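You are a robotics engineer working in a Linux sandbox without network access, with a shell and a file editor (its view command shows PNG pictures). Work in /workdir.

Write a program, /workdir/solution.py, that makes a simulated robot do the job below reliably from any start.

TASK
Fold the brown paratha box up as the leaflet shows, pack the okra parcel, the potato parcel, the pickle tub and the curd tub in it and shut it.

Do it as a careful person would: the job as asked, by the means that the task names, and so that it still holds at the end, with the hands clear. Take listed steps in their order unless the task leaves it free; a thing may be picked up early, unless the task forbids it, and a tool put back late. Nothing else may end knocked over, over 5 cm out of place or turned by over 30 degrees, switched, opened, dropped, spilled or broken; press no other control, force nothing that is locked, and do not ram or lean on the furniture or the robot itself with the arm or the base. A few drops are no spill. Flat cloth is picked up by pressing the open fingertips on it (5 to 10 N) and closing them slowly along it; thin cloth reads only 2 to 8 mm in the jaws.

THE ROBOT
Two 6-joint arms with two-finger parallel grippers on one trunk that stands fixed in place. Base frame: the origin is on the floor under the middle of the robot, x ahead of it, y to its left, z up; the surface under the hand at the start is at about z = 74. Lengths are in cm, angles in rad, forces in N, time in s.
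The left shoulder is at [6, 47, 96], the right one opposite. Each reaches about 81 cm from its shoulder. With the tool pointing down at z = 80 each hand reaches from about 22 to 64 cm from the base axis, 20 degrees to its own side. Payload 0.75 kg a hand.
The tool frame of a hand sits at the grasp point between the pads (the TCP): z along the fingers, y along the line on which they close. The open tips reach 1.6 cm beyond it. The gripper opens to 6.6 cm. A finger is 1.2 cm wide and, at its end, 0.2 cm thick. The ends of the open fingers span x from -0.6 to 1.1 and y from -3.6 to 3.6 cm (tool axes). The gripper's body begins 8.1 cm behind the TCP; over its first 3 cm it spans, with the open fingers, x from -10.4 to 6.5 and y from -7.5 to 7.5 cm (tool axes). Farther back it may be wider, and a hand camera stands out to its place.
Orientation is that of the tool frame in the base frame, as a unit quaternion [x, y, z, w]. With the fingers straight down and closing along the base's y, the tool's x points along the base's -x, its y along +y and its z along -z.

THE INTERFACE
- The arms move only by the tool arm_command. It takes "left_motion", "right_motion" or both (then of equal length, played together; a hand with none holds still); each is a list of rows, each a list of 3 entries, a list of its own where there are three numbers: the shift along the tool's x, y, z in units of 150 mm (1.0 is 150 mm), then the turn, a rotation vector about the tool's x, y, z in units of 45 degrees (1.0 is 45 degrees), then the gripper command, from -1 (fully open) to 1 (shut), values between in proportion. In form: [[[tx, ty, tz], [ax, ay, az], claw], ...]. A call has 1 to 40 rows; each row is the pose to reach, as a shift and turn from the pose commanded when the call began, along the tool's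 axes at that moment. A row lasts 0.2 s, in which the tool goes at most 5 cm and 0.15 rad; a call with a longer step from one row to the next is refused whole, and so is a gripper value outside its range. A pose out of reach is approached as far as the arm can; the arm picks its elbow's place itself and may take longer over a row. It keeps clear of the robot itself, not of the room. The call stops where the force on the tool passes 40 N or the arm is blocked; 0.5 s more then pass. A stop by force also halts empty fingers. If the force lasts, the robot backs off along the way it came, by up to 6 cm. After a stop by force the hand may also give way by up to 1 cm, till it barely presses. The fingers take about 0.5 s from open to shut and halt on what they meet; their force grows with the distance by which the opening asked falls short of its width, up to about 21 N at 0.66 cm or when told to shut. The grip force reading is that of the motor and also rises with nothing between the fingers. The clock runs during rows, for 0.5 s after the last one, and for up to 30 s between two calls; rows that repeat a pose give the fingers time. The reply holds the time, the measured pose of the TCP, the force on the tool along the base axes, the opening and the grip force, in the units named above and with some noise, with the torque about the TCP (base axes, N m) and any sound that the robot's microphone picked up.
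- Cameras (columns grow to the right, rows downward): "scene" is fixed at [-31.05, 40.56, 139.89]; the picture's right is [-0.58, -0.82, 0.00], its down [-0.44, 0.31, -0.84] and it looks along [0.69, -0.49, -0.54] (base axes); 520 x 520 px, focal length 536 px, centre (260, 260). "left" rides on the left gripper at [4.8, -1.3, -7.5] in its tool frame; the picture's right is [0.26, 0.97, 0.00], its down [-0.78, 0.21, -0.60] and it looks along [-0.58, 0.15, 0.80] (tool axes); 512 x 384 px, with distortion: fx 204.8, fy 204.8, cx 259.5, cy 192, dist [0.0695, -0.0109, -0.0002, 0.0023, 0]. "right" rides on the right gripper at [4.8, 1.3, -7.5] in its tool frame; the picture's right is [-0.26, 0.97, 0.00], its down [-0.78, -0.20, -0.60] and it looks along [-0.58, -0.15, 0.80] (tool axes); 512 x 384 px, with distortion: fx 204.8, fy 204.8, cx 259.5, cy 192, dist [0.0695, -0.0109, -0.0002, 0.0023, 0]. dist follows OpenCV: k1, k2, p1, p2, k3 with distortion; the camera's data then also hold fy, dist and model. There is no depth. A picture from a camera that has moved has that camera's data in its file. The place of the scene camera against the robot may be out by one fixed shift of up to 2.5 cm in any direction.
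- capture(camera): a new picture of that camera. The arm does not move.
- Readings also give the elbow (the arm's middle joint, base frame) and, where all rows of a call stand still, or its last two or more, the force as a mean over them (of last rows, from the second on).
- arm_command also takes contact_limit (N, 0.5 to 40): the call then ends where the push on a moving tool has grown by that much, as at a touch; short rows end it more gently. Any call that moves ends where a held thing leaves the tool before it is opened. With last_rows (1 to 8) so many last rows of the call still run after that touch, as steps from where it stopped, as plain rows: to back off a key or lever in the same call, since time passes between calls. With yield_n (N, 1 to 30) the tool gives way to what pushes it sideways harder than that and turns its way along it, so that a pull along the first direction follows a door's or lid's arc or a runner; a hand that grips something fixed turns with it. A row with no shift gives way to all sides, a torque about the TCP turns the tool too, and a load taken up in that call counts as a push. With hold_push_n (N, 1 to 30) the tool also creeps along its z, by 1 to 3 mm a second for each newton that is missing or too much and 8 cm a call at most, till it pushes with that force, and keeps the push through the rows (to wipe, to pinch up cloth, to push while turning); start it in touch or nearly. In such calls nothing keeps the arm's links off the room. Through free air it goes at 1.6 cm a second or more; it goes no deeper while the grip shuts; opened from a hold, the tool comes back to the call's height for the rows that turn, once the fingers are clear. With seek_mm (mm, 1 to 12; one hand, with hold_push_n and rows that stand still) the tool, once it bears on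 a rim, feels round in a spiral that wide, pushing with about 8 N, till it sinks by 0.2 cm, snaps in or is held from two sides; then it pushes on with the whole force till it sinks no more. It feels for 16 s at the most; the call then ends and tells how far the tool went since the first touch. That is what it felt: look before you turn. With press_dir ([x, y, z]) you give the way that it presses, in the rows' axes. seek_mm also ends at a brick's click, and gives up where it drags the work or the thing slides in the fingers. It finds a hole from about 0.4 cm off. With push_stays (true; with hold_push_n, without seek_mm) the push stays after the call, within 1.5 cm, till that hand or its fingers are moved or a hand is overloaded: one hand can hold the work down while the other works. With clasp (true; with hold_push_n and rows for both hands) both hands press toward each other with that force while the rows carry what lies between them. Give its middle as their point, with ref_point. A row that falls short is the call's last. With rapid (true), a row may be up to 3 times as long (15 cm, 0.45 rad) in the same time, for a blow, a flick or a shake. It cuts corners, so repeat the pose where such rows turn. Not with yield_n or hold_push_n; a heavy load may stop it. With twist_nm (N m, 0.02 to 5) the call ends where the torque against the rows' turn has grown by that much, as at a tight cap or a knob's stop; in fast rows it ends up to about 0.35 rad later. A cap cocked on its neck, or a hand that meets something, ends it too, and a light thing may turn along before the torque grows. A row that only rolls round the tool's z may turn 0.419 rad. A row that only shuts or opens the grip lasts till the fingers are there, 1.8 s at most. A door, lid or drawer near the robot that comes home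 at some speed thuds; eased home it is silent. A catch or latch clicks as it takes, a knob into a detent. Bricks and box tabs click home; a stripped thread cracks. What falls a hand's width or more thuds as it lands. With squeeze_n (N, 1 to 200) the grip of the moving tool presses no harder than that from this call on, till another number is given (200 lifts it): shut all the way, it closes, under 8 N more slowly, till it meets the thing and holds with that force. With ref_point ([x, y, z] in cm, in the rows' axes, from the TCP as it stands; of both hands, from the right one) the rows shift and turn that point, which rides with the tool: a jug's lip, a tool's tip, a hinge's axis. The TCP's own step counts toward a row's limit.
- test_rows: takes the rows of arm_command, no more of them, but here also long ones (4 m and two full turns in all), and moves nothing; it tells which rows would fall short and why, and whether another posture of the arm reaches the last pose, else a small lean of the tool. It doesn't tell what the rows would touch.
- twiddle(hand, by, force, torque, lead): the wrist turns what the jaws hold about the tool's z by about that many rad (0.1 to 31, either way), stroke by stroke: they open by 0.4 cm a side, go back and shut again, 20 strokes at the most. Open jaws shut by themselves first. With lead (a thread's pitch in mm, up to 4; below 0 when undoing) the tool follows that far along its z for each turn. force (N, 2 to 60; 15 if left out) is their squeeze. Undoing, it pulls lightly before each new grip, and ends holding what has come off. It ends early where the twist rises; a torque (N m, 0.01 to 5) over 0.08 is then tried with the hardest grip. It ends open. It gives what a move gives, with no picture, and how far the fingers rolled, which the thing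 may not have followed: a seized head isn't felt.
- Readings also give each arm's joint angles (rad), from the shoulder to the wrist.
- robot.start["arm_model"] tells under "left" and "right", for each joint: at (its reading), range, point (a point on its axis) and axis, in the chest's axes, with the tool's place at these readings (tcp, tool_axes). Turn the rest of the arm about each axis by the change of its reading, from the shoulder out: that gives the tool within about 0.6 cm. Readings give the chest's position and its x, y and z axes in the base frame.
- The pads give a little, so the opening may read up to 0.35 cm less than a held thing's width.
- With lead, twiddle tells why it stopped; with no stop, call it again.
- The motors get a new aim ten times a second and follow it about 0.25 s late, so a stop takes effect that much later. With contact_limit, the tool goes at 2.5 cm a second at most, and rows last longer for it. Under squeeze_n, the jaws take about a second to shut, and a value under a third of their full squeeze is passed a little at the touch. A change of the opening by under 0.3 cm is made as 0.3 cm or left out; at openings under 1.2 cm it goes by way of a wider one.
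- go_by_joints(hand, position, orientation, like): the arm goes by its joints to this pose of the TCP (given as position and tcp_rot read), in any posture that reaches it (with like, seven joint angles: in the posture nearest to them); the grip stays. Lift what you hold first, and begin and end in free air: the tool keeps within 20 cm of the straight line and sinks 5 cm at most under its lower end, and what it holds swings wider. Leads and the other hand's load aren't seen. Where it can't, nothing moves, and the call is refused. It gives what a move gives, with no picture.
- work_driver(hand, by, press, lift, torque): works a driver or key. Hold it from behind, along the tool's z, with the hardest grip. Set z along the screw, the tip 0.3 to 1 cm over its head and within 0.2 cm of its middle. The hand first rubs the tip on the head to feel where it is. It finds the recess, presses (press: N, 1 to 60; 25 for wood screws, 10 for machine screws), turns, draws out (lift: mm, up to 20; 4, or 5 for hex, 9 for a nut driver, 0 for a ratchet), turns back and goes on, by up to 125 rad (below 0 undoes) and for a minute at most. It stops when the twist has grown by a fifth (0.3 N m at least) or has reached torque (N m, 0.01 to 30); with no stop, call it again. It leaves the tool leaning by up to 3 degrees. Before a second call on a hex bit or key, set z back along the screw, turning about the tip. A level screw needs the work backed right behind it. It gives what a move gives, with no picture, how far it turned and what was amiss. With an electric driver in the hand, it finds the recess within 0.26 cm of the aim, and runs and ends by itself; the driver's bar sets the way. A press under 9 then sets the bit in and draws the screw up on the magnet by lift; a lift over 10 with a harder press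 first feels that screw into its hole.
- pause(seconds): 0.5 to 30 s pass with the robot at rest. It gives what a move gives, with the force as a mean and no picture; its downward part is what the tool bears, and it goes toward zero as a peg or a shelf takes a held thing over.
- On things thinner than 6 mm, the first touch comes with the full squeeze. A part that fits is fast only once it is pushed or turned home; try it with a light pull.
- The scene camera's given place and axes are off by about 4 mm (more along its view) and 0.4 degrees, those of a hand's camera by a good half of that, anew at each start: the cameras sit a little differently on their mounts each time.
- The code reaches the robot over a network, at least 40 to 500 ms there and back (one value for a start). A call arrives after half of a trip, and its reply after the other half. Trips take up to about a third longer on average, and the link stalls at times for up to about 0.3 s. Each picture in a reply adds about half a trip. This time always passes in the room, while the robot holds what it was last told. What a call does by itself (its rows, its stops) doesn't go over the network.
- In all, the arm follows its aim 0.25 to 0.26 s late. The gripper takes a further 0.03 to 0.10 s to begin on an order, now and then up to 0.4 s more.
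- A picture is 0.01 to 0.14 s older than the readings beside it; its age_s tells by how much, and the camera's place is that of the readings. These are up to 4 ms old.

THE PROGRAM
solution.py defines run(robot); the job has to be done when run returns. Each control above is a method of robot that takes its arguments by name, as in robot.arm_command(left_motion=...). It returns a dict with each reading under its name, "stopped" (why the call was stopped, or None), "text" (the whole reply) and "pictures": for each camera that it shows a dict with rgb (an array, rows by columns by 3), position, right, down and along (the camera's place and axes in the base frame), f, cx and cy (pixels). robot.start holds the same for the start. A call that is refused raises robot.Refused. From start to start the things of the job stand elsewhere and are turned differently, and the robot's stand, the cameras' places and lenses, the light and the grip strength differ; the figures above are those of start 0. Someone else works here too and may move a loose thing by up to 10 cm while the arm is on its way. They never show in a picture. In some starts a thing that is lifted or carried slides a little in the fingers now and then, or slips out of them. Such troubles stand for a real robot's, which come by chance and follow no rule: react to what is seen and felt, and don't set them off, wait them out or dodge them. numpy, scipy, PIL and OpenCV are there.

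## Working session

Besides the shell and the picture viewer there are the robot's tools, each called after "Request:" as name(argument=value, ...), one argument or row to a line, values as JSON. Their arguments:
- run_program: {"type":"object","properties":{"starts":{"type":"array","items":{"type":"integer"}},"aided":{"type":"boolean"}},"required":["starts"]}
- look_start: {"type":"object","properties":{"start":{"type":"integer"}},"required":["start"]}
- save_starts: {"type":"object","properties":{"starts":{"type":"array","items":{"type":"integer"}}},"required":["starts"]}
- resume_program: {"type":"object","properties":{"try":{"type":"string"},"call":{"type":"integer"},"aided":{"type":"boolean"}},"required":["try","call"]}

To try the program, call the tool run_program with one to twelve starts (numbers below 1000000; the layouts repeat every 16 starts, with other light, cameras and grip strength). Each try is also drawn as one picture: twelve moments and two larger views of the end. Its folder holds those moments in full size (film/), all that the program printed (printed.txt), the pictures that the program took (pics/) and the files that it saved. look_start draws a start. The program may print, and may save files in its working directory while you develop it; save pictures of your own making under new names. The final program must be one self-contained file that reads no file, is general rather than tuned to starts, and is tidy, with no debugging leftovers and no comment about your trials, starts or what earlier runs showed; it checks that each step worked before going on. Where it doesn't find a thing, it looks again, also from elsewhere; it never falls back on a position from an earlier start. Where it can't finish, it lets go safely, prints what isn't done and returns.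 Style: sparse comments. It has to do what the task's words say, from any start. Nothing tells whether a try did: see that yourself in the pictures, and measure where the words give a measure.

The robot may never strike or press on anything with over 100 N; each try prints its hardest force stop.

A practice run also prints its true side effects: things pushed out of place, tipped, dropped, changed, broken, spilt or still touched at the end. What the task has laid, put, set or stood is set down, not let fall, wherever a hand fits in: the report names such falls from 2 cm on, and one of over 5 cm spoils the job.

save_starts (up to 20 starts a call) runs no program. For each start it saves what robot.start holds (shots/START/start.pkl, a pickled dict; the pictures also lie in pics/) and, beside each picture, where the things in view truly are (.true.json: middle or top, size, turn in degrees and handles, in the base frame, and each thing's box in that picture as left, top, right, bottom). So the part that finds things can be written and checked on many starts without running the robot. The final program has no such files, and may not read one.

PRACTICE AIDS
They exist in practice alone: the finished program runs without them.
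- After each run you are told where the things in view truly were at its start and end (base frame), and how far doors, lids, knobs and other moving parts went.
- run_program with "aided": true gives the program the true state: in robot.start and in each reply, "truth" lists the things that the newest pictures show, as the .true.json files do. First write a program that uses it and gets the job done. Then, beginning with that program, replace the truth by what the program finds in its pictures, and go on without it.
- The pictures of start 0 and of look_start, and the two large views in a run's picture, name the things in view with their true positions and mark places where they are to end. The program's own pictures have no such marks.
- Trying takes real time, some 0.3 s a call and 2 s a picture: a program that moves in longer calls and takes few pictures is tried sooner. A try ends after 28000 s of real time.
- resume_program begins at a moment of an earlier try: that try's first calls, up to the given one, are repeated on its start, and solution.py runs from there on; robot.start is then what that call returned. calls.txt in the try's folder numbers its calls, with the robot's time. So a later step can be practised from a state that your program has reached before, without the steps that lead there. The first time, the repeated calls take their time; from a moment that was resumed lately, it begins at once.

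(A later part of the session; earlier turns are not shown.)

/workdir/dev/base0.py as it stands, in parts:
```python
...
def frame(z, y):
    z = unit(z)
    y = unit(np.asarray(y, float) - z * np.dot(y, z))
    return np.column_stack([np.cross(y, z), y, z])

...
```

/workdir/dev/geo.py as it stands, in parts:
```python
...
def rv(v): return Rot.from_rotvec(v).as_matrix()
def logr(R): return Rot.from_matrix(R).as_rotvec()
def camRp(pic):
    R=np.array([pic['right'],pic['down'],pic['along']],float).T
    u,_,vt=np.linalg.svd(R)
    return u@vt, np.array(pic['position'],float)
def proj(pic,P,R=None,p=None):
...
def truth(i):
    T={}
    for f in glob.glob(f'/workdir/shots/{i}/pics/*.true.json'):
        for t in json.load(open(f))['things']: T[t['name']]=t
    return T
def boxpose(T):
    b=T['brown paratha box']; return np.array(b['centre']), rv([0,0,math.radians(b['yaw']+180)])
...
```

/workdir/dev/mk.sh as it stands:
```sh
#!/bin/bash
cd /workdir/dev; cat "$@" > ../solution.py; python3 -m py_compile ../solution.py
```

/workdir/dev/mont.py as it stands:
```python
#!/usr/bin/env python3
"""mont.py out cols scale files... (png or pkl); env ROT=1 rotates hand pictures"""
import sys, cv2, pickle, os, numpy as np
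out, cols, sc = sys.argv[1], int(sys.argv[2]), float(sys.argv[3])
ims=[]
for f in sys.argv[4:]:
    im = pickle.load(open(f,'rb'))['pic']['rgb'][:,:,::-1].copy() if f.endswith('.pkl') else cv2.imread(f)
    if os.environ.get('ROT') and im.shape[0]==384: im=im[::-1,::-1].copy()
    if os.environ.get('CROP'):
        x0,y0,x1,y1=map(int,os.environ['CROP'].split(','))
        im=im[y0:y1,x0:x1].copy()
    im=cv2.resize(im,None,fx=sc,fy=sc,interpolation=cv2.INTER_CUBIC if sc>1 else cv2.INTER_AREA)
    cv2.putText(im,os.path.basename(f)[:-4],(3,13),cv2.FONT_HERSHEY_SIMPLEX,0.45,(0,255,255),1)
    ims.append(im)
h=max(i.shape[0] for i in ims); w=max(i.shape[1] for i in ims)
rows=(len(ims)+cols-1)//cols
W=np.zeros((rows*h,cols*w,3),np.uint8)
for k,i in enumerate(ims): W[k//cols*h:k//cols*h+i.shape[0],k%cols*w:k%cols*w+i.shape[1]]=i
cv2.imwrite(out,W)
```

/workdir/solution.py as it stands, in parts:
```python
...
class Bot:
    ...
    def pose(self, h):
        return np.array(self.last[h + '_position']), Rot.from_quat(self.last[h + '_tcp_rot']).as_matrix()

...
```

```bash
cd /workdir/dev; cat > cal2.py <<'EOF'
from geo import *
D=pickle.load(open('cal1.pkl','rb'))
m=D[0]['model']['right']; idx=[0,1,3,4,5,6]
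at=np.array(m['at'])[idx]; pt=np.array(m['point'])[idx]+[0,0,96]; ax=np.array(m['axis'])[idx]; ax/=np.linalg.norm(ax,axis=1)[:,None]
T0=np.array(m['tool_axes']).T; tcp0=np.array(m['tcp'])+[0,0,96]
def fk(q):
    R=np.eye(3);p=np.zeros(3);A=[];P=[]
    for i in range(6):
        A.append(R@ax[i]);P.append(R@pt[i]+p)
        S=rv(ax[i]*(q[i]-at[i])); p=p+R@(pt[i]-S@pt[i]); R=R@S
    return R@tcp0+p,R@T0,np.array(A),np.array(P)
for d in D:
    q=d['q'][idx]; p,R,A,P=fk(q)
    def res(x):
        p2,R2,_,_=fk(q+x); return np.r_[p2-p-d['dt'],20*logr(R2@R.T@d['E'].T)]
    x=least_squares(res,np.zeros(6)).x
    d['dq']=x
    g=lambda i,c: np.dot(A[i],np.cross(c-P[i],[0,0,-1]))
    com=p-R[:,2]*11
    print(q,'fkerr',p-d['tcp'],'dq',np.degrees(x),'g',np.array([g(1,p),g(2,p),g(3,com),g(4,com)]))
pickle.dump(D,open('cal2.pkl','wb'))
EOF
python3 cal2.py
```

```text
[-0.19 -0.5   2.62  0.62  0.86 -0.57] fkerr [ 0.05 -0.02  0.04] dq [-3.93  2.15 -0.67  8.31  0.86 -8.05] g [20.88 30.13 -3.36  0.47]
[ 0.57 -0.52  2.63 -0.3   0.67  0.8 ] fkerr [-0.02 -0.   -0.  ] dq [-4.66  0.54  0.32  7.81 -1.06 -7.95] g [23.5  33.23  1.4   2.95]
[ 0.58 -0.44  2.56 -0.29  0.79  0.83] fkerr [-0.02  0.02 -0.01] dq [-4.3   0.42  0.39  7.08 -0.94 -7.08] g [23.31 30.76  1.59  1.9 ]
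[ 0.33  0.34  1.79  0.13  1.43 -0.43] fkerr [0.03 0.   0.02] dq [-2.9   0.6  -0.21  6.59  0.44 -5.65] g [33.13 17.5  -0.94 -3.62]
[ 0.14 -0.24  2.45  0.53  0.96 -0.84] fkerr [-0.   -0.    0.02] dq [-3.27  1.04 -0.29  7.37  0.62 -6.67] g [23.5  24.72 -2.94 -0.83]
[ 0.91  0.14  1.93 -0.24  1.42  0.06] fkerr [ 0.   -0.04 -0.02] dq [-3.01 -0.23  1.07  6.11 -0.51 -5.37] g [29.79 19.76  1.82 -3.11]
[ 0.58  0.37  1.76 -0.01  1.38 -1.01] fkerr [-0.04 -0.03 -0.08] dq [-2.78  0.35  0.2   6.46  0.26 -5.52] g [34.64 18.13  0.11 -3.27]
[-0.13  0.27  1.93  0.14  1.22 -1.88] fkerr [ 0.03 -0.05 -0.02] dq [-2.65  1.09 -0.8   6.93  0.8  -5.68] g [32.57 18.85 -0.97 -2.51]
[-0.48  0.36  1.69  0.14  1.55 -2.21] fkerr [-0.    0.01 -0.01] dq [-2.43  1.4  -1.17  6.91  1.04 -5.44] g [34.07 17.9  -1.12 -3.96]
[ 0.15 -0.31  2.4   0.37  0.84 -2.42] fkerr [0.   0.03 0.02] dq [-2.76  0.78 -0.11  7.26  0.32 -6.1 ] g [27.28 30.67 -2.09  1.51]
[-0.12  0.35  1.66 -0.05  1.49 -2.26] fkerr [-0.04 -0.03  0.  ] dq [-2.63  0.98 -0.65  6.78  0.66 -5.56] g [36.28 20.37  0.38 -3.07]
[ 0.13  0.32  1.87  0.34  1.3  -2.44] fkerr [ 0.02 -0.01  0.02] dq [-2.52  0.53 -0.21  6.69  0.7  -5.4 ] g [33.54 18.42 -2.37 -3.13]
[ 0.43  0.26  1.83 -0.22  1.49 -1.19] fkerr [-0.04 -0.04  0.  ] dq [-2.82  0.3   0.18  6.37  0.14 -5.39] g [31.36 17.95  1.7  -3.79]
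[ 0.   -0.61  2.72 -0.15  0.59 -1.35] fkerr [ 0.01 -0.03 -0.01] dq [-4.36  2.08 -0.55  9.05 -0.96 -8.74] g [22.06 34.26  0.65  3.76]
[ 0.1   0.01  2.07  0.24  1.19 -1.53] fkerr [0.02 0.03 0.02] dq [-2.95  0.91 -0.46  6.98  0.66 -5.98] g [30.29 23.91 -1.72 -1.22]
[ 0.16 -0.36  2.68  0.01  0.55 -0.57] fkerr [ 0.02 -0.01  0.04] dq [-4.29  1.59 -0.77  8.83  0.18 -8.83] g [22.49 27.63 -0.03  2.46]
[ 0.   -0.12  2.27  0.26  1.17 -0.83] fkerr [ 0.02  0.01 -0.01] dq [-3.23  1.22 -0.45  7.1   0.41 -6.41] g [24.01 21.59 -1.77 -1.78]
[ 0.2   0.09  2.1   0.15  1.24 -0.64] fkerr [-0.02  0.02 -0.02] dq [-2.96  0.75 -0.27  6.75  0.33 -5.8 ] g [27.46 18.74 -1.05 -2.6 ]
[ 1.    0.04  2.01 -0.33  1.23  1.28] fkerr [ 0.01 -0.01  0.  ] dq [-3.11 -0.51  1.28  6.   -0.5  -5.34] g [31.49 24.34  2.41 -1.39]
[0.31 0.13 2.03 0.35 1.16 0.04] fkerr [ 0.03 -0.   -0.04] dq [-3.11  0.53  0.08  6.95  0.27 -6.24] g [31.92 22.24 -2.33 -1.71]
[ 0.94 -0.02  2.25 -0.3   0.79  1.29] fkerr [ 0.03 -0.01 -0.02] dq [-3.3  -0.08  0.87  6.13 -0.52 -5.56] g [32.04 26.71  1.51  0.91]
[ 0.63 -0.41  2.5  -0.23  0.79  1.46] fkerr [-0.01 -0.01 -0.03] dq [-4.33  0.17  0.49  7.24 -0.62 -7.36] g [24.97 31.46  1.29  2.18]
[ 0.87 -0.14  2.38 -0.15  0.56  1.9 ] fkerr [0.02 0.05 0.02] dq [-3.58  0.01  0.84  7.03 -0.5  -6.62] g [31.91 30.07  0.57  2.89]
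[ 0.34 -0.07  2.12  0.18  1.22  0.88] fkerr [0.   0.03 0.02] dq [-3.45  0.36  0.33  6.75  0.02 -6.44] g [28.07 24.07 -1.35 -1.23]
[-0.02  0.26  1.92  0.45  1.26  1.44] fkerr [-0.01 -0.03 -0.04] dq [-2.9   0.7  -0.17  6.76  0.55 -5.94] g [33.46 19.99 -3.07 -2.82]
[ 1.01  0.56  1.38 -0.23  1.57  2.62] fkerr [-0.07  0.01 -0.04] dq [ -3.45   3.99 -13.36   7.92   8.67  -5.99] g [41.9  20.92  1.91 -3.25]
[-0.09 -0.42  2.6   0.68  0.66  1.1 ] fkerr [ 0.04 -0.03  0.04] dq [-4.07  1.65 -0.23  9.09  0.84 -8.85] g [25.49 32.31 -2.86  1.41]
[-0.18  0.25  1.86  0.28  1.22  1.93] fkerr [ 0.01  0.   -0.01] dq [-2.95  0.76 -0.26  6.96  0.47 -6.01] g [35.55 22.46 -1.98 -1.74]
[ 0.56 -0.24  2.37 -0.27  0.76  3.05] fkerr [-0.01  0.02 -0.03] dq [-3.52  0.18  0.62  6.75 -0.48 -6.13] g [29.42 30.67  1.37  2.06]
[0.33 0.23 1.96 0.43 1.08 2.34] fkerr [ 0.03 -0.04 -0.02] dq [-3.03  0.36  0.3   6.79  0.47 -5.96] g [35.52 22.88 -2.68 -1.44]
[0.04 0.16 2.16 0.53 0.93 2.8 ] fkerr [ 0.03 -0.02 -0.02] dq [-2.84  0.74 -0.37  6.92  0.87 -5.87] g [31.97 21.39 -2.68 -1.5 ]
[-0.09  0.18  1.92  0.18  1.13  2.9 ] fkerr [-0.01  0.01 -0.02] dq [-2.82  0.82 -0.33  6.9   0.51 -5.83] g [35.64 24.32 -1.27 -0.83]
[-0.17 -0.2   2.5   0.36  0.71  2.66] fkerr [-0.01  0.03 -0.03] dq [-3.17  1.34 -0.49  7.63  0.43 -6.78] g [25.24 25.42 -1.53  0.82]
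[0.49 0.55 1.29 0.15 1.69 2.74] fkerr [ 0.03 -0.04 -0.01] dq [-2.67 -0.21  1.01  6.27  0.08 -5.59] g [42.34 21.51 -1.32 -3.34]
[ 0.81  0.3   1.76 -0.2   1.29  3.06] fkerr [ 0.04 -0.01 -0.01] dq [-2.77 -0.41  1.2   6.09 -0.21 -5.17] g [36.85 22.18  1.52 -1.99]
[ 0.57  0.24  1.97 -0.08  0.93  3.07] fkerr [ 0.04 -0.03  0.04] dq [-3.    0.33  0.39  6.56  0.08 -5.72] g [36.85 23.9   0.46 -0.06]
[-0.17 -0.06  2.42  0.43  0.86  1.27] fkerr [0.02 0.03 0.04] dq [-3.39  1.23 -0.28  7.5   0.34 -7.06] g [24.84 20.73 -2.01 -1.04]
[0.44 0.69 1.33 0.41 1.67 2.03] fkerr [-0.01  0.02  0.01] dq [-2.69 -0.41  1.17  6.21  0.04 -5.78] g [41.16 17.44 -3.24 -4.57]
[-0.13  0.53  1.77  0.54  1.47  1.5 ] fkerr [ 0.   -0.02 -0.01] dq [-2.72  0.7  -0.23  6.65  0.7  -5.7 ] g [32.72 12.39 -3.42 -5.4 ]
[ 0.21 -0.09  2.41  0.09  0.76  0.92] fkerr [ 0.   -0.03 -0.01] dq [-3.71  1.01 -0.24  7.37 -0.03 -7.03] g [26.59 23.26 -0.42  0.54]
[0.74 0.65 1.05 0.16 1.89 1.58] fkerr [ 0.02 -0.    0.01] dq [-2.81 -0.8   1.93  6.08 -0.47 -5.82] g [43.99 21.07 -1.32 -3.87]
[-0.16  0.25  1.9   0.27  1.51  0.5 ] fkerr [-0.02 -0.01 -0.05] dq [-2.97  1.   -0.5   6.69  0.56 -5.92] g [28.65 15.46 -1.96 -4.5 ]
[-0.44  0.14  2.27  0.51  1.16 -0.64] fkerr [-0.02  0.01 -0.04] dq [-2.68  1.65 -1.05  7.19  0.91 -5.9 ] g [23.45 13.22 -2.65 -4.07]
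[0.54 0.25 1.79 0.37 1.26 0.49] fkerr [ 0.02 -0.02 -0.03] dq [-3.07  0.28  0.34  6.78  0.35 -6.06] g [37.47 24.19 -2.75 -1.58]
[ 0.5   0.18  1.99 -0.09  1.3   0.46] fkerr [ 0.04 -0.01 -0.01] dq [-3.26  0.26  0.38  6.38 -0.23 -5.87] g [29.77 18.59  0.65 -2.85]
```

```bash
cd /workdir/dev; cat > cal3.py <<'EOF'
from geo import *
exec(open('cal2.py').read().split('for d in D')[0])
D=[d for i,d in enumerate(pickle.load(open('cal2.pkl','rb'))) if i!=25]
def grav(q):
    p,R,A,P=fk(q)
    ms=[(0.8,(P[1]+P[2])/2,1),(0.7,(P[2]+P[4])/2,2),(0.9,p-R[:,2]*12,5)]
    return np.array([sum(w*np.dot(A[i],np.cross(c-P[i],[0,0,-.0981])) for w,c,k in ms if k>=i) for i in range(6)])
for d in D: d['g']=grav(d['q'][idx]); d['fk']=fk(d['q'][idx])
def model(x,d,use):
    x=x*use
    q=d['q'][idx]; p0,R0=d['fk'][:2]
    p,R,_,_=fk(q+x[:6]+x[18:24]*d['g']+x[24:30]*np.tanh(d['g']/0.05))
    p=p+R@x[12:15]; R=R@rv(x[15:18])
    c=np.array([32.5,-30.1,74]); W=rv(x[9:12]); p=c+W@(p-c)+x[6:9]; R=W@R
    return np.r_[p-p0-d['dt'],15*logr(R@R0.T@d['E'].T)]
for name,ii in [('q',range(6)),('q+yaw+shift',[*range(9),11]),('+tool',[*range(9),11,*range(12,18)]),('+world',range(18)),('q+y+s+tool+grav',[*range(9),11,*range(12,24)]),('all',range(30))]:
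    use=np.zeros(30); use[list(ii)]=1
    r=least_squares(lambda x:np.r_[np.concatenate([model(x,d,use) for d in D]),x*0.05],np.zeros(30))
    e=r.fun[:-30].reshape(-1,6); x=r.x
    print(name,'rms pos',e[:,:3].std(0),'rot deg',np.degrees(e[:,3:].std(0)/15),'max',np.abs(e[:,:3]).max().round(2))
    print('   dq',np.degrees(x[:6]),'shift',x[6:9],'W',np.degrees(x[9:12]),'tool',x[12:15],np.degrees(x[15:18]),'grav',np.degrees(x[18:24]),'bl',np.degrees(x[24:]))
EOF
python3 cal3.py
```

```text
q rms pos [0.22 0.2  0.07] rot deg [0.33 0.31 0.1 ] max 0.52
   dq [-2.99  0.63 -0.18  6.71  0.5  -5.79] shift [0. 0. 0.] W [0. 0. 0.] tool [0. 0. 0.] [0. 0. 0.] grav [0. 0. 0. 0. 0. 0.] bl [0. 0. 0. 0. 0. 0.]
q+yaw+shift rms pos [0.14 0.11 0.07] rot deg [0.21 0.2  0.07] max 0.3
   dq [-3.2  -0.14  0.    6.78  0.82 -4.78] shift [ 0.  -0.  -0.4] W [0.   0.   1.22] tool [0. 0. 0.] [0. 0. 0.] grav [0. 0. 0. 0. 0. 0.] bl [0. 0. 0. 0. 0. 0.]
+tool rms pos [0.03 0.04 0.05] rot deg [0.21 0.15 0.06] max 0.16
   dq [-3.24  0.06 -0.19  6.79  0.79 -2.44] shift [-0.09 -0.06 -0.05] W [0.   0.   1.14] tool [-0.14 -0.04  0.35] [-0.16 -0.13 -2.45] grav [0. 0. 0. 0. 0. 0.] bl [0. 0. 0. 0. 0. 0.]
+world rms pos [0.03 0.03 0.03] rot deg [0.05 0.11 0.04] max 0.12
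   dq [-3.24  0.8  -0.16  6.66  0.64 -2.38] shift [0.13 0.09 0.38] W [ 0.36 -0.68  1.22] tool [-0.14 -0.04  0.33] [-0.16 -0.07 -2.39] grav [0. 0. 0. 0. 0. 0.] bl [0. 0. 0. 0. 0. 0.]
q+y+s+tool+grav rms pos [0.03 0.04 0.05] rot deg [0.16 0.13 0.06] max 0.14
   dq [-3.23 -0.38  0.31  6.76  0.94 -2.4 ] shift [-0.06 -0.04 -0.3 ] W [0.   0.   1.19] tool [-0.14 -0.04  0.21] [-0.15 -0.12 -2.41] grav [ 0.    0.05 -0.16 -0.75 -0.22  5.7 ] bl [0. 0. 0. 0. 0. 0.]
all rms pos [0.03 0.03 0.03] rot deg [0.05 0.08 0.05] max 0.13
   dq [-3.25  0.24  0.    6.68  0.72 -2.37] shift [0.14 0.09 0.26] W [ 0.34 -0.63  1.24] tool [-0.14 -0.04  0.29] [-0.15 -0.07 -2.38] grav [ 0.    0.03 -0.04  0.04 -0.1  -0.02] bl [-0.    0.24  0.   -0.   -0.   -0.5 ]
```

```bash
cd /workdir
cd dev; cat > kin.py <<'EOF'
import math

import cv2
import numpy as np
from scipy.ndimage import gaussian_filter1d, map_coordinates
from scipy.optimize import least_squares
from scipy.spatial.transform import Rotation

HANDS = ("left", "right")
UP = np.array([0.0, 0.0, 1.0])
TABLE = 74.0
TIP = 1.6
FULL_GAP = 6.6


def vec(*v):
    return np.array(v, float)


def unit(v):
    v = np.asarray(v, float)
    return v / np.linalg.norm(v)


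def rot(v):
    return cv2.Rodrigues(np.asarray(v, float).reshape(3, 1))[0]


def rotvec(R):
    return Rotation.from_matrix(R).as_rotvec()


def rot_z(a):
    c, s = math.cos(a), math.sin(a)
    return np.array([[c, -s, 0], [s, c, 0], [0, 0, 1.0]])


def rot_y(a):
    c, s = math.cos(a), math.sin(a)
    return np.array([[c, 0, s], [0, 1.0, 0], [-s, 0, c]])


def wrap(a):
    return (a + math.pi) % (2 * math.pi) - math.pi


def axes(z, y):
    """Tool orientation with the fingers along z, closing as nearly as possible along y."""
    z = unit(z)
    y = unit(np.asarray(y, float) - z * np.dot(y, z))
    return np.column_stack([np.cross(y, z), y, z])


DOWN = axes(-UP, (0, 1, 0))


class Arm:
    """Kinematics of one arm; `error` holds joint offsets, base turn and shift, camera turn and shift."""

    USED = [0, 1, 3, 4, 5, 6]

    def __init__(self, hand, start):
        model = start["arm_model"][hand]
        points = np.array(model["point"])
        self.sign = -1.0 if hand == "left" else 1.0
        self.shoulder = points[1] + np.round(start["chest position"], 1)
        self.upper = np.linalg.norm(points[3] - points[1])
        self.fore = np.linalg.norm(points[5] - points[3])
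        self.hand = np.linalg.norm(np.array(model["tcp"]) - points[5])
        elbow = points[3] - points[1]
        heading = self.sign * model["at"][0]
        reach = elbow[0] * math.cos(heading) + elbow[1] * math.sin(heading)
        self.crank = math.atan2(reach, elbow[2]) - model["at"][1]
        self.range = np.array(model["range"])[self.USED]
        self.error = np.zeros(18)

    def links(self, q):
        turn = rot_z(self.sign * q[0])
        elbow = self.shoulder + turn @ rot_y(q[1] + self.crank)[:, 2] * self.upper
        fore = turn @ rot_y(q[1] + q[2])
        wrist = elbow + fore[:, 2] * self.fore
        R = fore @ rot_z(self.sign * q[3]) @ rot_y(q[4]) @ rot_z(self.sign * q[5])
        return elbow, wrist, wrist + R[:, 2] * self.hand, R

    def forward(self, q):
        return self.links(q)[2:]

    def inverse(self, p, R, near=None):
        """Joint angles with the elbow up, and how far the pose lies beyond the reach."""
        d = p - R[:, 2] * self.hand - self.shoulder
        heading, flat, far = math.atan2(d[1], d[0]), math.hypot(d[0], d[1]), np.linalg.norm(d)
        beyond = far - (self.upper + self.fore)
        far = min(far, self.upper + self.fore - 1e-6)
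        slope = math.atan2(flat, d[2])
        inner = [math.acos(np.clip((a * a + far * far - b * b) / (2 * a * far), -1, 1))
                 for a, b in ((self.upper, self.fore), (self.fore, self.upper))]
        lift, fore = slope - inner[0] - self.crank, slope + inner[1]
        W = (rot_z(heading) @ rot_y(fore)).T @ R
        roll, bend = math.atan2(W[1, 2], W[0, 2]), math.acos(np.clip(W[2, 2], -1, 1))
        spin = math.atan2(W[2, 1], -W[2, 0])
        q = vec(self.sign * heading, lift, fore - lift, self.sign * roll, bend, self.sign * spin)
        if near is not None:
            flipped = np.r_[q[:3], q[3] + math.pi, -bend, q[5] + math.pi]
            options = [near + wrap(o - near) for o in (q, flipped)]
            q = min(options, key=lambda o: np.abs(o - near).sum())
        return q, beyond

    def true_pose(self, q, error=None):
        e = self.error if error is None else error
        p, R = self.forward(q + e[:6])
        base = rot(e[6:9])
        return self.shoulder + base @ (p - self.shoulder) + e[9:12], base @ R

    def joints_for(self, p, R, near=None):
        e = self.error
        base = rot(e[6:9])
        q, beyond = self.inverse(self.shoulder + base.T @ (p - e[9:12] - self.shoulder), base.T @ R,
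                                 None if near is None else near + e[:6])
        return q - e[:6], beyond

    def corrected(self, q, p, R, error=None):
        """The true place of a frame on the gripper that reads as (p, R) at joint angles q."""
        p0, R0 = self.forward(q)
        p1, R1 = self.true_pose(q, error)
        return p1 + R1 @ R0.T @ (p - p0), R1 @ R0.T @ R

    def camera(self, q, p, R, error=None):
        e = self.error if error is None else error
        p, R = self.corrected(q, p, R, e)
        return p + R @ e[15:18], R @ rot(e[12:15])

EOF
cat > t1.py <<'EOF'
exec(open('kin.py').read())
import pickle,glob
from geo import camRp, boxpose, truth
np.set_printoptions(precision=3,suppress=True,linewidth=160)
s=pickle.load(open('../shots/1/start.pkl','rb'))
for h in HANDS:
    a=Arm(h,s); q=np.array(s[h+'_joint angles'])[a.USED]; p,R=a.forward(q)
    print(a.upper,a.fore,a.hand,a.crank,p-s[h+'_position'],rotvec(R.T@Rotation.from_quat(s[h+'_tcp_rot']).as_matrix()),a.inverse(p,R)[0]-q)
D=[d for i,d in enumerate(pickle.load(open('cal1.pkl','rb'))) if i!=25]
c,B=boxpose(truth(1))
sig=np.r_[[.06]*6,[.012]*3,[.3]*3,[.004]*3,[.25]*3]
def res(x):
    o=[x/sig*0.03]
    for d in D:
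        R0,p0=camRp(d['pic']); p,R=a.camera(d['q'][a.USED],p0,R0,x)
        o+=[p+R[:,2]*20-(B@(d['p']+d['R'][:,2]*20)+c),10*rotvec(R.T@B@d['R'])]
    return np.concatenate(o)
r=least_squares(res,np.zeros(18)); print(r.fun[18:].reshape(-1,6).std(0)); print(np.round(r.x,5).tolist())
print([np.round(a.forward(d['q'][a.USED])[0]-d['tcp'],2) for d in D[:4]])
EOF
python3 t1.py
```

```text
30.58691550320169 29.998641635914115 19.972866594457596 0.19610264449076603 [-0.022 -0.018 -0.049] [ 0.    -0.002 -0.001] [ 0.  0.  0.  0. -0.  0.]
30.58896859980735 29.99812494140259 19.981806725118727 0.19604777572152077 [-0.009 -0.015  0.012] [-0.001 -0.002  0.   ] [ 0. -0.  0. -0.  0.  0.]
[0.026 0.031 0.027 0.016 0.013 0.008]
[-0.03369, 0.01484, -0.00323, 0.11615, 0.01104, -0.08275, 0.0067, -0.0124, -0.00135, 0.23045, -0.63069, -0.01793, -0.00051, 0.0024, 0.00157, -0.02795, -0.09702, 0.36958]
[array([ 0.05, -0.01,  0.04]), array([-0.02, -0.  , -0.  ]), array([-0.03,  0.02, -0.01]), array([0.03, 0.  , 0.02])]
```

```bash
cd /workdir/dev; cat > fing.py <<'EOF'
exec(open('kin.py').read())
import pickle
from geo import camRp, proj
np.set_printoptions(precision=2,suppress=True,linewidth=160)
s=pickle.load(open('../shots/1/start.pkl','rb')); a=Arm('right',s)
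a.error=np.array([-0.03369, 0.01484, -0.00323, 0.11615, 0.01104, -0.08275, 0.0067, -0.0124, -0.00135, 0.23045, -0.63069, -0.01793, -0.00051, 0.0024, 0.00157, -0.02795, -0.09702, 0.36958])
ims=[]
for j in (0,1,2,3):
    d=pickle.load(open(f'../runs/004_start1/g{j}.pkl','rb')); pic=d['pic']; q=np.array(d['rep']['right_joint angles'])[a.USED]; gap=d['rep']['right_finger_gap']
    R0,p0=camRp(pic); pc,Rc=a.camera(q,p0,R0); pt,Rt=a.true_pose(q)
    Rm=Rt.T@Rc; pm=Rt.T@(pc-pt)
    if j==0: print(pm,Rm.T, pic['f'])
    im=cv2.resize((255*(pic['rgb'][:,:,::-1]/255.)**.55).astype(np.uint8),None,fx=3,fy=3,interpolation=cv2.INTER_CUBIC)
    for sg in (1,-1):
        for P in [(x,sg*(gap/2+t),1.6) for x in (-.6,.6) for t in (0,.2)]:
            u=proj(pic,np.array([P]),Rm,pm)[0]; cv2.circle(im,tuple(int(v*3+1.5) for v in u),1,(0,0,255),-1)
        for z in (0,-2,-4):
            u=proj(pic,np.array([(0,sg*gap/2,z)]),Rm,pm)[0]; cv2.circle(im,tuple(int(v*3+1.5) for v in u),2,(0,255,0),-1)
    ims.append(im[330:800,400:1150])
cv2.imwrite('../v/m.png',np.vstack([np.hstack(ims[:2]),np.hstack(ims[2:])]))
EOF
python3 fing.py
```

```text
[ 4.68  1.18 -7.18] [[-0.26  0.97 -0.  ]
 [-0.77 -0.21 -0.6 ]
 [-0.58 -0.15  0.8 ]] 204.8
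```

View /workdir/v/m.png

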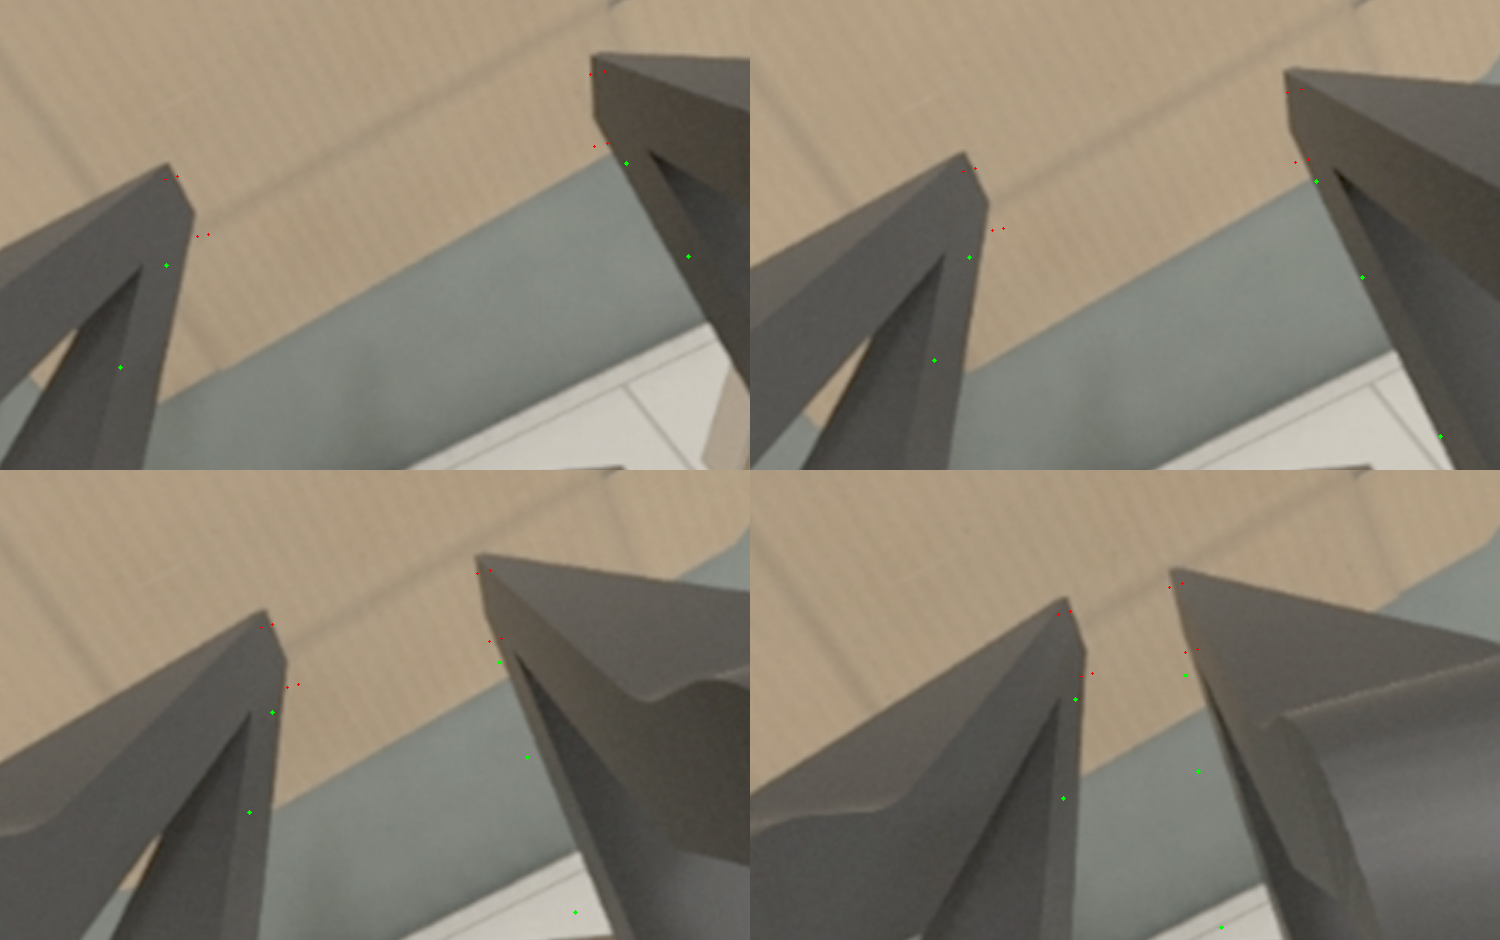

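```bash
cd /workdir/dev; cat >> fing.py <<'EOF'
F={'A':[(6.59,-1,168,163),(6.59,1,591,55),(4.99,-1,215,152),(4.99,1,534,70),(3.3,-1,265,139),(3.3,1,475,85),(1.6,-1,316,126),(1.6,1,420,100)],
'B':[(6.59,-1,195,213),(6.59,1,594,118),(4.99,-1,239,203),(4.99,1,539,130),(3.3,-1,287,191),(3.3,1,486,144),(1.6,-1,337,180)],
'hole':[(6.59,-1,142,265),(6.59,1,648,150),(4.99,-1,196,253),(4.99,1,585,168),(3.3,-1,250,241),(3.3,1,517,182)]}
for k,v in F.items():
    r=least_squares(lambda x:np.concatenate([proj(pic,np.array([[x[0],s*(g/2+x[1])+x[3],x[2]]]),Rm,pm)[0]-((X+398.5)/3,(Y+328.5)/3) for g,s,X,Y in v]),[0,0,1.6,0]); print(k,r.x,np.abs(r.fun).max())
EOF
python3 fing.py
cat > rig.py <<'EOF'

class Trouble(Exception):
    """A step of the job did not work."""


class Rig:
    """Moves the hands along paths given as true poses in the base frame."""

    def __init__(self, robot):
        self.robot = robot
        self.reading = robot.start
        self.arms = {h: Arm(h, robot.start) for h in HANDS}
        self.aim = {h: self.read_pose(h) for h in HANDS}
        self.opening = {h: self.gap(h) for h in HANDS}

    def joints(self, hand):
        return np.array(self.reading[hand + "_joint angles"])[Arm.USED]

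    def read_pose(self, hand):
        return np.array(self.reading[hand + "_position"]), self.arms[hand].forward(self.joints(hand))[1]

    def pose(self, hand):
        return self.arms[hand].corrected(self.joints(hand), *self.read_pose(hand))

    def gap(self, hand):
        return self.reading[hand + "_finger_gap"]

    def force(self, hand):
        return np.array(self.reading[hand + "_ft_force"])

    def aim_joints(self, hand):
        return self.arms[hand].inverse(*self.aim[hand], self.joints(hand))[0]

    def goal(self, hand):
        return self.arms[hand].true_pose(self.aim_joints(hand))

    def look(self, camera):
        picture = dict(self.robot.capture(camera=camera)["pictures"][camera])
        picture["camera"] = camera
        if camera in HANDS:
            picture["joints"], picture["gap"] = self.joints(camera), self.gap(camera)
        return picture

    def rows(self, hand, ways, step, turn):
        """Joint angles and openings, row by row, through (position, orientation[, opening]) waypoints."""
        arm, q, gap = self.arms[hand], self.aim_joints(hand), self.opening[hand]
        p, R = self.goal(hand)
        out = []
        for way in ways:
            p1, R1 = np.asarray(way[0], float), way[1]
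            gap1 = way[2] if len(way) > 2 else gap
            w = rotvec(R.T @ R1)
            n = max(1, math.ceil(max(np.linalg.norm(p1 - p) / step, np.linalg.norm(w) / turn) - 1e-6))
            for k in range(1, n + 1):
                q = arm.joints_for(p + (p1 - p) * k / n, R @ rot(w * k / n), q)[0]
                out.append((q, gap + (gap1 - gap) * k / n))
            p, R, gap = p1, R1, gap1
        return out

    def play(self, rows, **options):
        n = max(len(r) for r in rows.values())
        for first in range(0, n, 40):
            motions, ends = {}, {}
            for hand, mine in rows.items():
                p0, R0 = self.aim[hand]
                motions[hand + "_motion"] = []
                for k in range(first, min(n, first + 40)):
                    q, gap = mine[min(k, len(mine) - 1)]
                    p, R = ends[hand] = self.arms[hand].forward(q)
                    claw = 1.0 if gap <= 0 else float(np.clip((3.3 - gap) / 3.39, -1, 1))
                    motions[hand + "_motion"].append([(R0.T @ (p - p0) / 15).tolist(),
                                                      (rotvec(R0.T @ R) * 4 / math.pi).tolist(), claw])
                    self.opening[hand] = gap
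            self.reading = self.robot.arm_command(**motions, **options)
            self.aim.update(ends)
            self.note(rows)
            if self.reading["stopped"]:
                for hand in rows:
                    self.aim[hand] = self.read_pose(hand)
                return False
            for hand in rows:
                if np.linalg.norm(self.read_pose(hand)[0] - ends[hand][0]) > 2.5:
                    self.aim[hand] = self.read_pose(hand)
                    return False
        return True

    def note(self, rows):
        pass

    def move(self, hand, *ways, step=3.5, turn=0.12, **options):
        return self.play({hand: self.rows(hand, ways, step, turn)}, **options)

    def grip(self, hand, gap, **options):
        return self.play({hand: [(self.aim_joints(hand), gap)] * 3}, **options)

    def settle(self, hand, p, R, within=0.08, tries=3):
        """Works off what friction and sag leave between the hand and its target."""
        target = self.arms[hand].joints_for(p, R, self.joints(hand))[0]
        for _ in range(tries):
            if np.linalg.norm(self.pose(hand)[0] - p) < within:
                break
            lack = np.clip(target - self.joints(hand), -0.02, 0.02)
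            self.play({hand: [(self.aim_joints(hand) + lack, self.opening[hand])]})

EOF
cat > dbg.py <<'EOF'

import pickle, os
np.set_printoptions(precision=2, suppress=True, linewidth=200)
_log = open("log.txt", "w", buffering=1)
def log(*a):
    print(*a, file=_log)
_STD = ("time", "left_", "right_", "left j", "right j", "chest")
class DRig(Rig):
    calls = 0
    def __init__(self, robot):
        self.truth = {}
        self.trace = []
        outer = self
        class Spy:
            start = robot.start
            Refused = robot.Refused
            def __getattr__(s, name):
                def call(**kw):
                    r = getattr(robot, name)(**kw)
                    outer.calls += 1
                    for t in r.get("truth") or []:
                        outer.truth[t["name"].replace("brown paratha box ", "")] = dict(t, call=outer.calls)
                    return r
                return call
        for t in robot.start.get("truth") or []:
            self.truth[t["name"].replace("brown paratha box ", "")] = dict(t, call=0)
        super().__init__(Spy())
    def note(self, rows):
        extra = [l for l in self.reading["text"].split("\n") if not l.startswith(_STD)]
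        for h in rows:
            p, R = self.pose(h); g, G = self.goal(h)
            log(self.calls, "t%.1f" % self.reading["time"], h[0], len(rows[h]), "at", p, "err", p - g, np.degrees(rotvec(R @ G.T)).round(1), "F", self.force(h), "gap", self.gap(h), self.reading[h + "_finger_force"], *extra)
            self.trace.append((h, self.aim_joints(h), self.joints(h), np.array([r[0] for r in rows[h]]), self.force(h)))
    def look(self, camera, tag=None):
        pic = super().look(camera)
        pickle.dump(dict(pic=pic, truth=self.truth, error={h: a.error for h, a in self.arms.items()}, reading={k: v for k, v in self.reading.items() if k != "pictures"}), open("p%03d%s.pkl" % (self.calls, "_" + tag if tag else ""), "wb"))
        return pic
    def state(self, camera="scene", tag=None):
        self.look(camera, tag)
        b = self.truth["brown paratha box"]
        log(self.calls, "STATE", tag or "", b["centre"], b["yaw"], b["tilt"], {k: t["now"] for k, t in self.truth.items() if "now" in t and abs(t["now"]) > 0.4 and t["call"] == self.calls})
    def box(self):
        b = self.truth["brown paratha box"]
        return vec(*b["centre"][:2], TABLE), rot_z(math.radians(b["yaw"] + 180))
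ERR1 = np.array([-0.03369, 0.01484, -0.00323, 0.11615, 0.01104, -0.08275, 0.0067, -0.0124, -0.00135, 0.23045, -0.63069, -0.01793, -0.00051, 0.0024, 0.00157, -0.02795, -0.09702, 0.36958])
EOF
cat > e3.py <<'EOF'
def run(robot):
    r = DRig(robot); h = "right"
    r.arms[h].error = ERR1
    c, B = r.box()
    r.move("left", ((25, 30, 105), DOWN))
    spot = c + B @ vec(0, 2, 0)
    for gap, ax, ang in [(0, 0, 0), (0, 0, 25), (0, 0, 45), (0, 1, 25), (0, 1, -25), (6.6, 0, 0), (6.6, 0, 20), (6.6, 0, 40)]:
        R = rot(np.eye(3)[ax] * math.radians(ang)) @ DOWN
        tips = [R @ vec(x, s * (gap / 2), 1.6) for x in (-.25, .9) for s in (1, -1)]
        low = min(t[2] for t in tips)
        log("---", gap, ax, ang)
        r.move(h, (spot + UP * (4 - low), R, gap), (spot + UP * (1.2 - low), R, gap))
        r.settle(h, spot + UP * (1.2 - low), R)
        for z in (0.6, 0.3, 0.0, -0.3, -0.6, -0.9):
            r.move(h, (spot + UP * (z - low), R), step=0.3)
            p, S = r.pose(h)
            log("      tip z %.2f" % (min((p + S @ vec(x, s * (gap / 2), 1.6))[2] for x in (-.25, .9) for s in (1, -1)) - 74))
        r.move(h, (spot + UP * (4 - low), R, gap))
    r.state()
    pickle.dump(r.trace, open("trace.pk", "wb"))
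EOF
./mk.sh kin.py rig.py dbg.py e3.py
```

```text
[ 4.68  1.18 -7.18] [[-0.26  0.97 -0.  ]
 [-0.77 -0.21 -0.6 ]
 [-0.58 -0.15  0.8 ]] 204.8
A [0.88 0.02 1.57 0.05] 0.32371256057288633
B [-0.08 -0.    1.51  0.05] 0.38966451342727737
hole [ 0.2   0.23 -0.17  0.04] 0.5386521933618269
```

Request:
run_program(
  starts=[1],
  aided=true,
)

```text
start 1: the program ran to its end; ended at 89 s after 86 calls; force stops 1, the hardest at 40 N; side effects: none; picture: runs/005_start1/film.png
truly, at the start (base frame, cm): brown paratha box middle [32.5, -30.1, 74.1], turned -174.0 degrees; okra parcel middle [46.1, 9.1, 75.6], turned 133.0 degrees; brown paratha box inside top [32.5, -30.2, 74.2], turned -174.0 degrees; potato parcel middle [41.4, 14.1, 75.6], turned 135.0 degrees; pickle tub middle [37.4, 0.5, 75.8], turned 134.0 degrees; curd tub middle [32.4, 5.7, 75.8], turned 134.0 degrees; brown paratha box left side middle [44.7, -28.9, 74.1], turned to 0.0 degrees (shut 90.0, open 0.0); brown paratha box front wall middle [31.2, -17.6, 74.1], turned to -0.0 degrees (shut 90.0, open 0.0); brown paratha box left front ear middle [43.3, -16.3, 74.1], turned to -0.0 degrees (shut 90.0, open 0.0); brown paratha box wall top middle [30.9, -14.8, 74.1], turned to -0.0 degrees (shut 90.0, open 0.0); brown paratha box inner wall middle [30.6, -12.0, 74.1], turned to -0.0 degrees (shut 90.0, open 0.0); brown paratha box back wall middle [33.8, -42.6, 74.1], turned to -0.0 degrees (shut 90.0, open 0.0); brown paratha box right side middle [20.4, -31.4, 74.1], turned to 0.0 degrees (shut 90.0, open 0.0); brown paratha box left back ear middle [45.9, -41.3, 74.1], turned to 0.0 degrees (shut 90.0, open 0.0); order tray middle [40.3, 8.3, 74.6], turned 134.0 degrees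; leaflet middle [65.2, -33.4, 87.3], turned -88.0 degrees
truly, at the end (base frame, cm): brown paratha box middle [32.7, -30.0, 74.1], turned -174.0 degrees; okra parcel middle [46.1, 9.1, 75.6], turned 133.0 degrees; brown paratha box inside top [32.7, -30.1, 74.2], turned -174.0 degrees; potato parcel middle [41.4, 14.1, 75.6], turned 135.0 degrees; pickle tub middle [37.4, 0.5, 75.8], turned 134.0 degrees; curd tub middle [32.4, 5.7, 75.8], turned 134.0 degrees; brown paratha box front wall middle [31.4, -17.5, 74.1], turned to 0.0 degrees (shut 90.0, open 0.0); brown paratha box left side middle [44.9, -28.7, 74.1], turned to 0.1 degrees (shut 90.0, open 0.0); brown paratha box wall top middle [31.1, -14.7, 74.1], turned to 0.0 degrees (shut 90.0, open 0.0); brown paratha box back wall middle [34.0, -42.5, 74.1], turned to 0.0 degrees (shut 90.0, open 0.0); brown paratha box inner wall middle [30.8, -11.9, 74.1], turned to 0.0 degrees (shut 90.0, open 0.0); brown paratha box left front ear middle [43.5, -16.1, 74.1], turned to 0.1 degrees (shut 90.0, open 0.0); brown paratha box right back ear middle [21.9, -43.7, 74.1], turned to 0.6 degrees (shut 90.0, open 0.0); brown paratha box left back ear middle [46.1, -41.1, 74.1], turned to 0.6 degrees (shut 90.0, open 0.0); brown paratha box lid middle [35.3, -54.6, 74.1], turned to -0.0 degrees (shut 90.0, open 0.0); brown paratha box right lid wing middle [24.0, -56.2, 74.1], turned to 0.0 degrees (shut 90.0, open 0.0)
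truly, parts that move: brown paratha box left side turns from 90 (shut) to 0 (open) degrees: 0 at the start, 0 to 0.1 on the way, 0.1 at the end; brown paratha box front wall turns from 90 (shut) to 0 (open) degrees: -0 at the start, -0.1 to -0 on the way, 0 at the end; brown paratha box left front ear turns from 90 (shut) to 0 (open) degrees: -0 at the start, -0 to 0.1 on the way, 0.1 at the end; brown paratha box wall top turns from 90 (shut) to 0 (open) degrees: -0 at the start, -0 to -0 on the way, 0 at the end; brown paratha box inner wall turns from 90 (shut) to 0 (open) degrees: -0 at the start, -0 to -0 on the way, 0 at the end; brown paratha box back wall turns from 90 (shut) to 0 (open) degrees: -0 at the start, -4 to 0.5 on the way, 0 at the end; brown paratha box right side turns from 90 (shut) to 0 (open) degrees: 0 at the start, -3.3 to 0.1 on the way, 0.1 at the end; brown paratha box left back ear turns from 90 (shut) to 0 (open) degrees: 0 at the start, 0 to 0.6 on the way, 0.6 at the end
```

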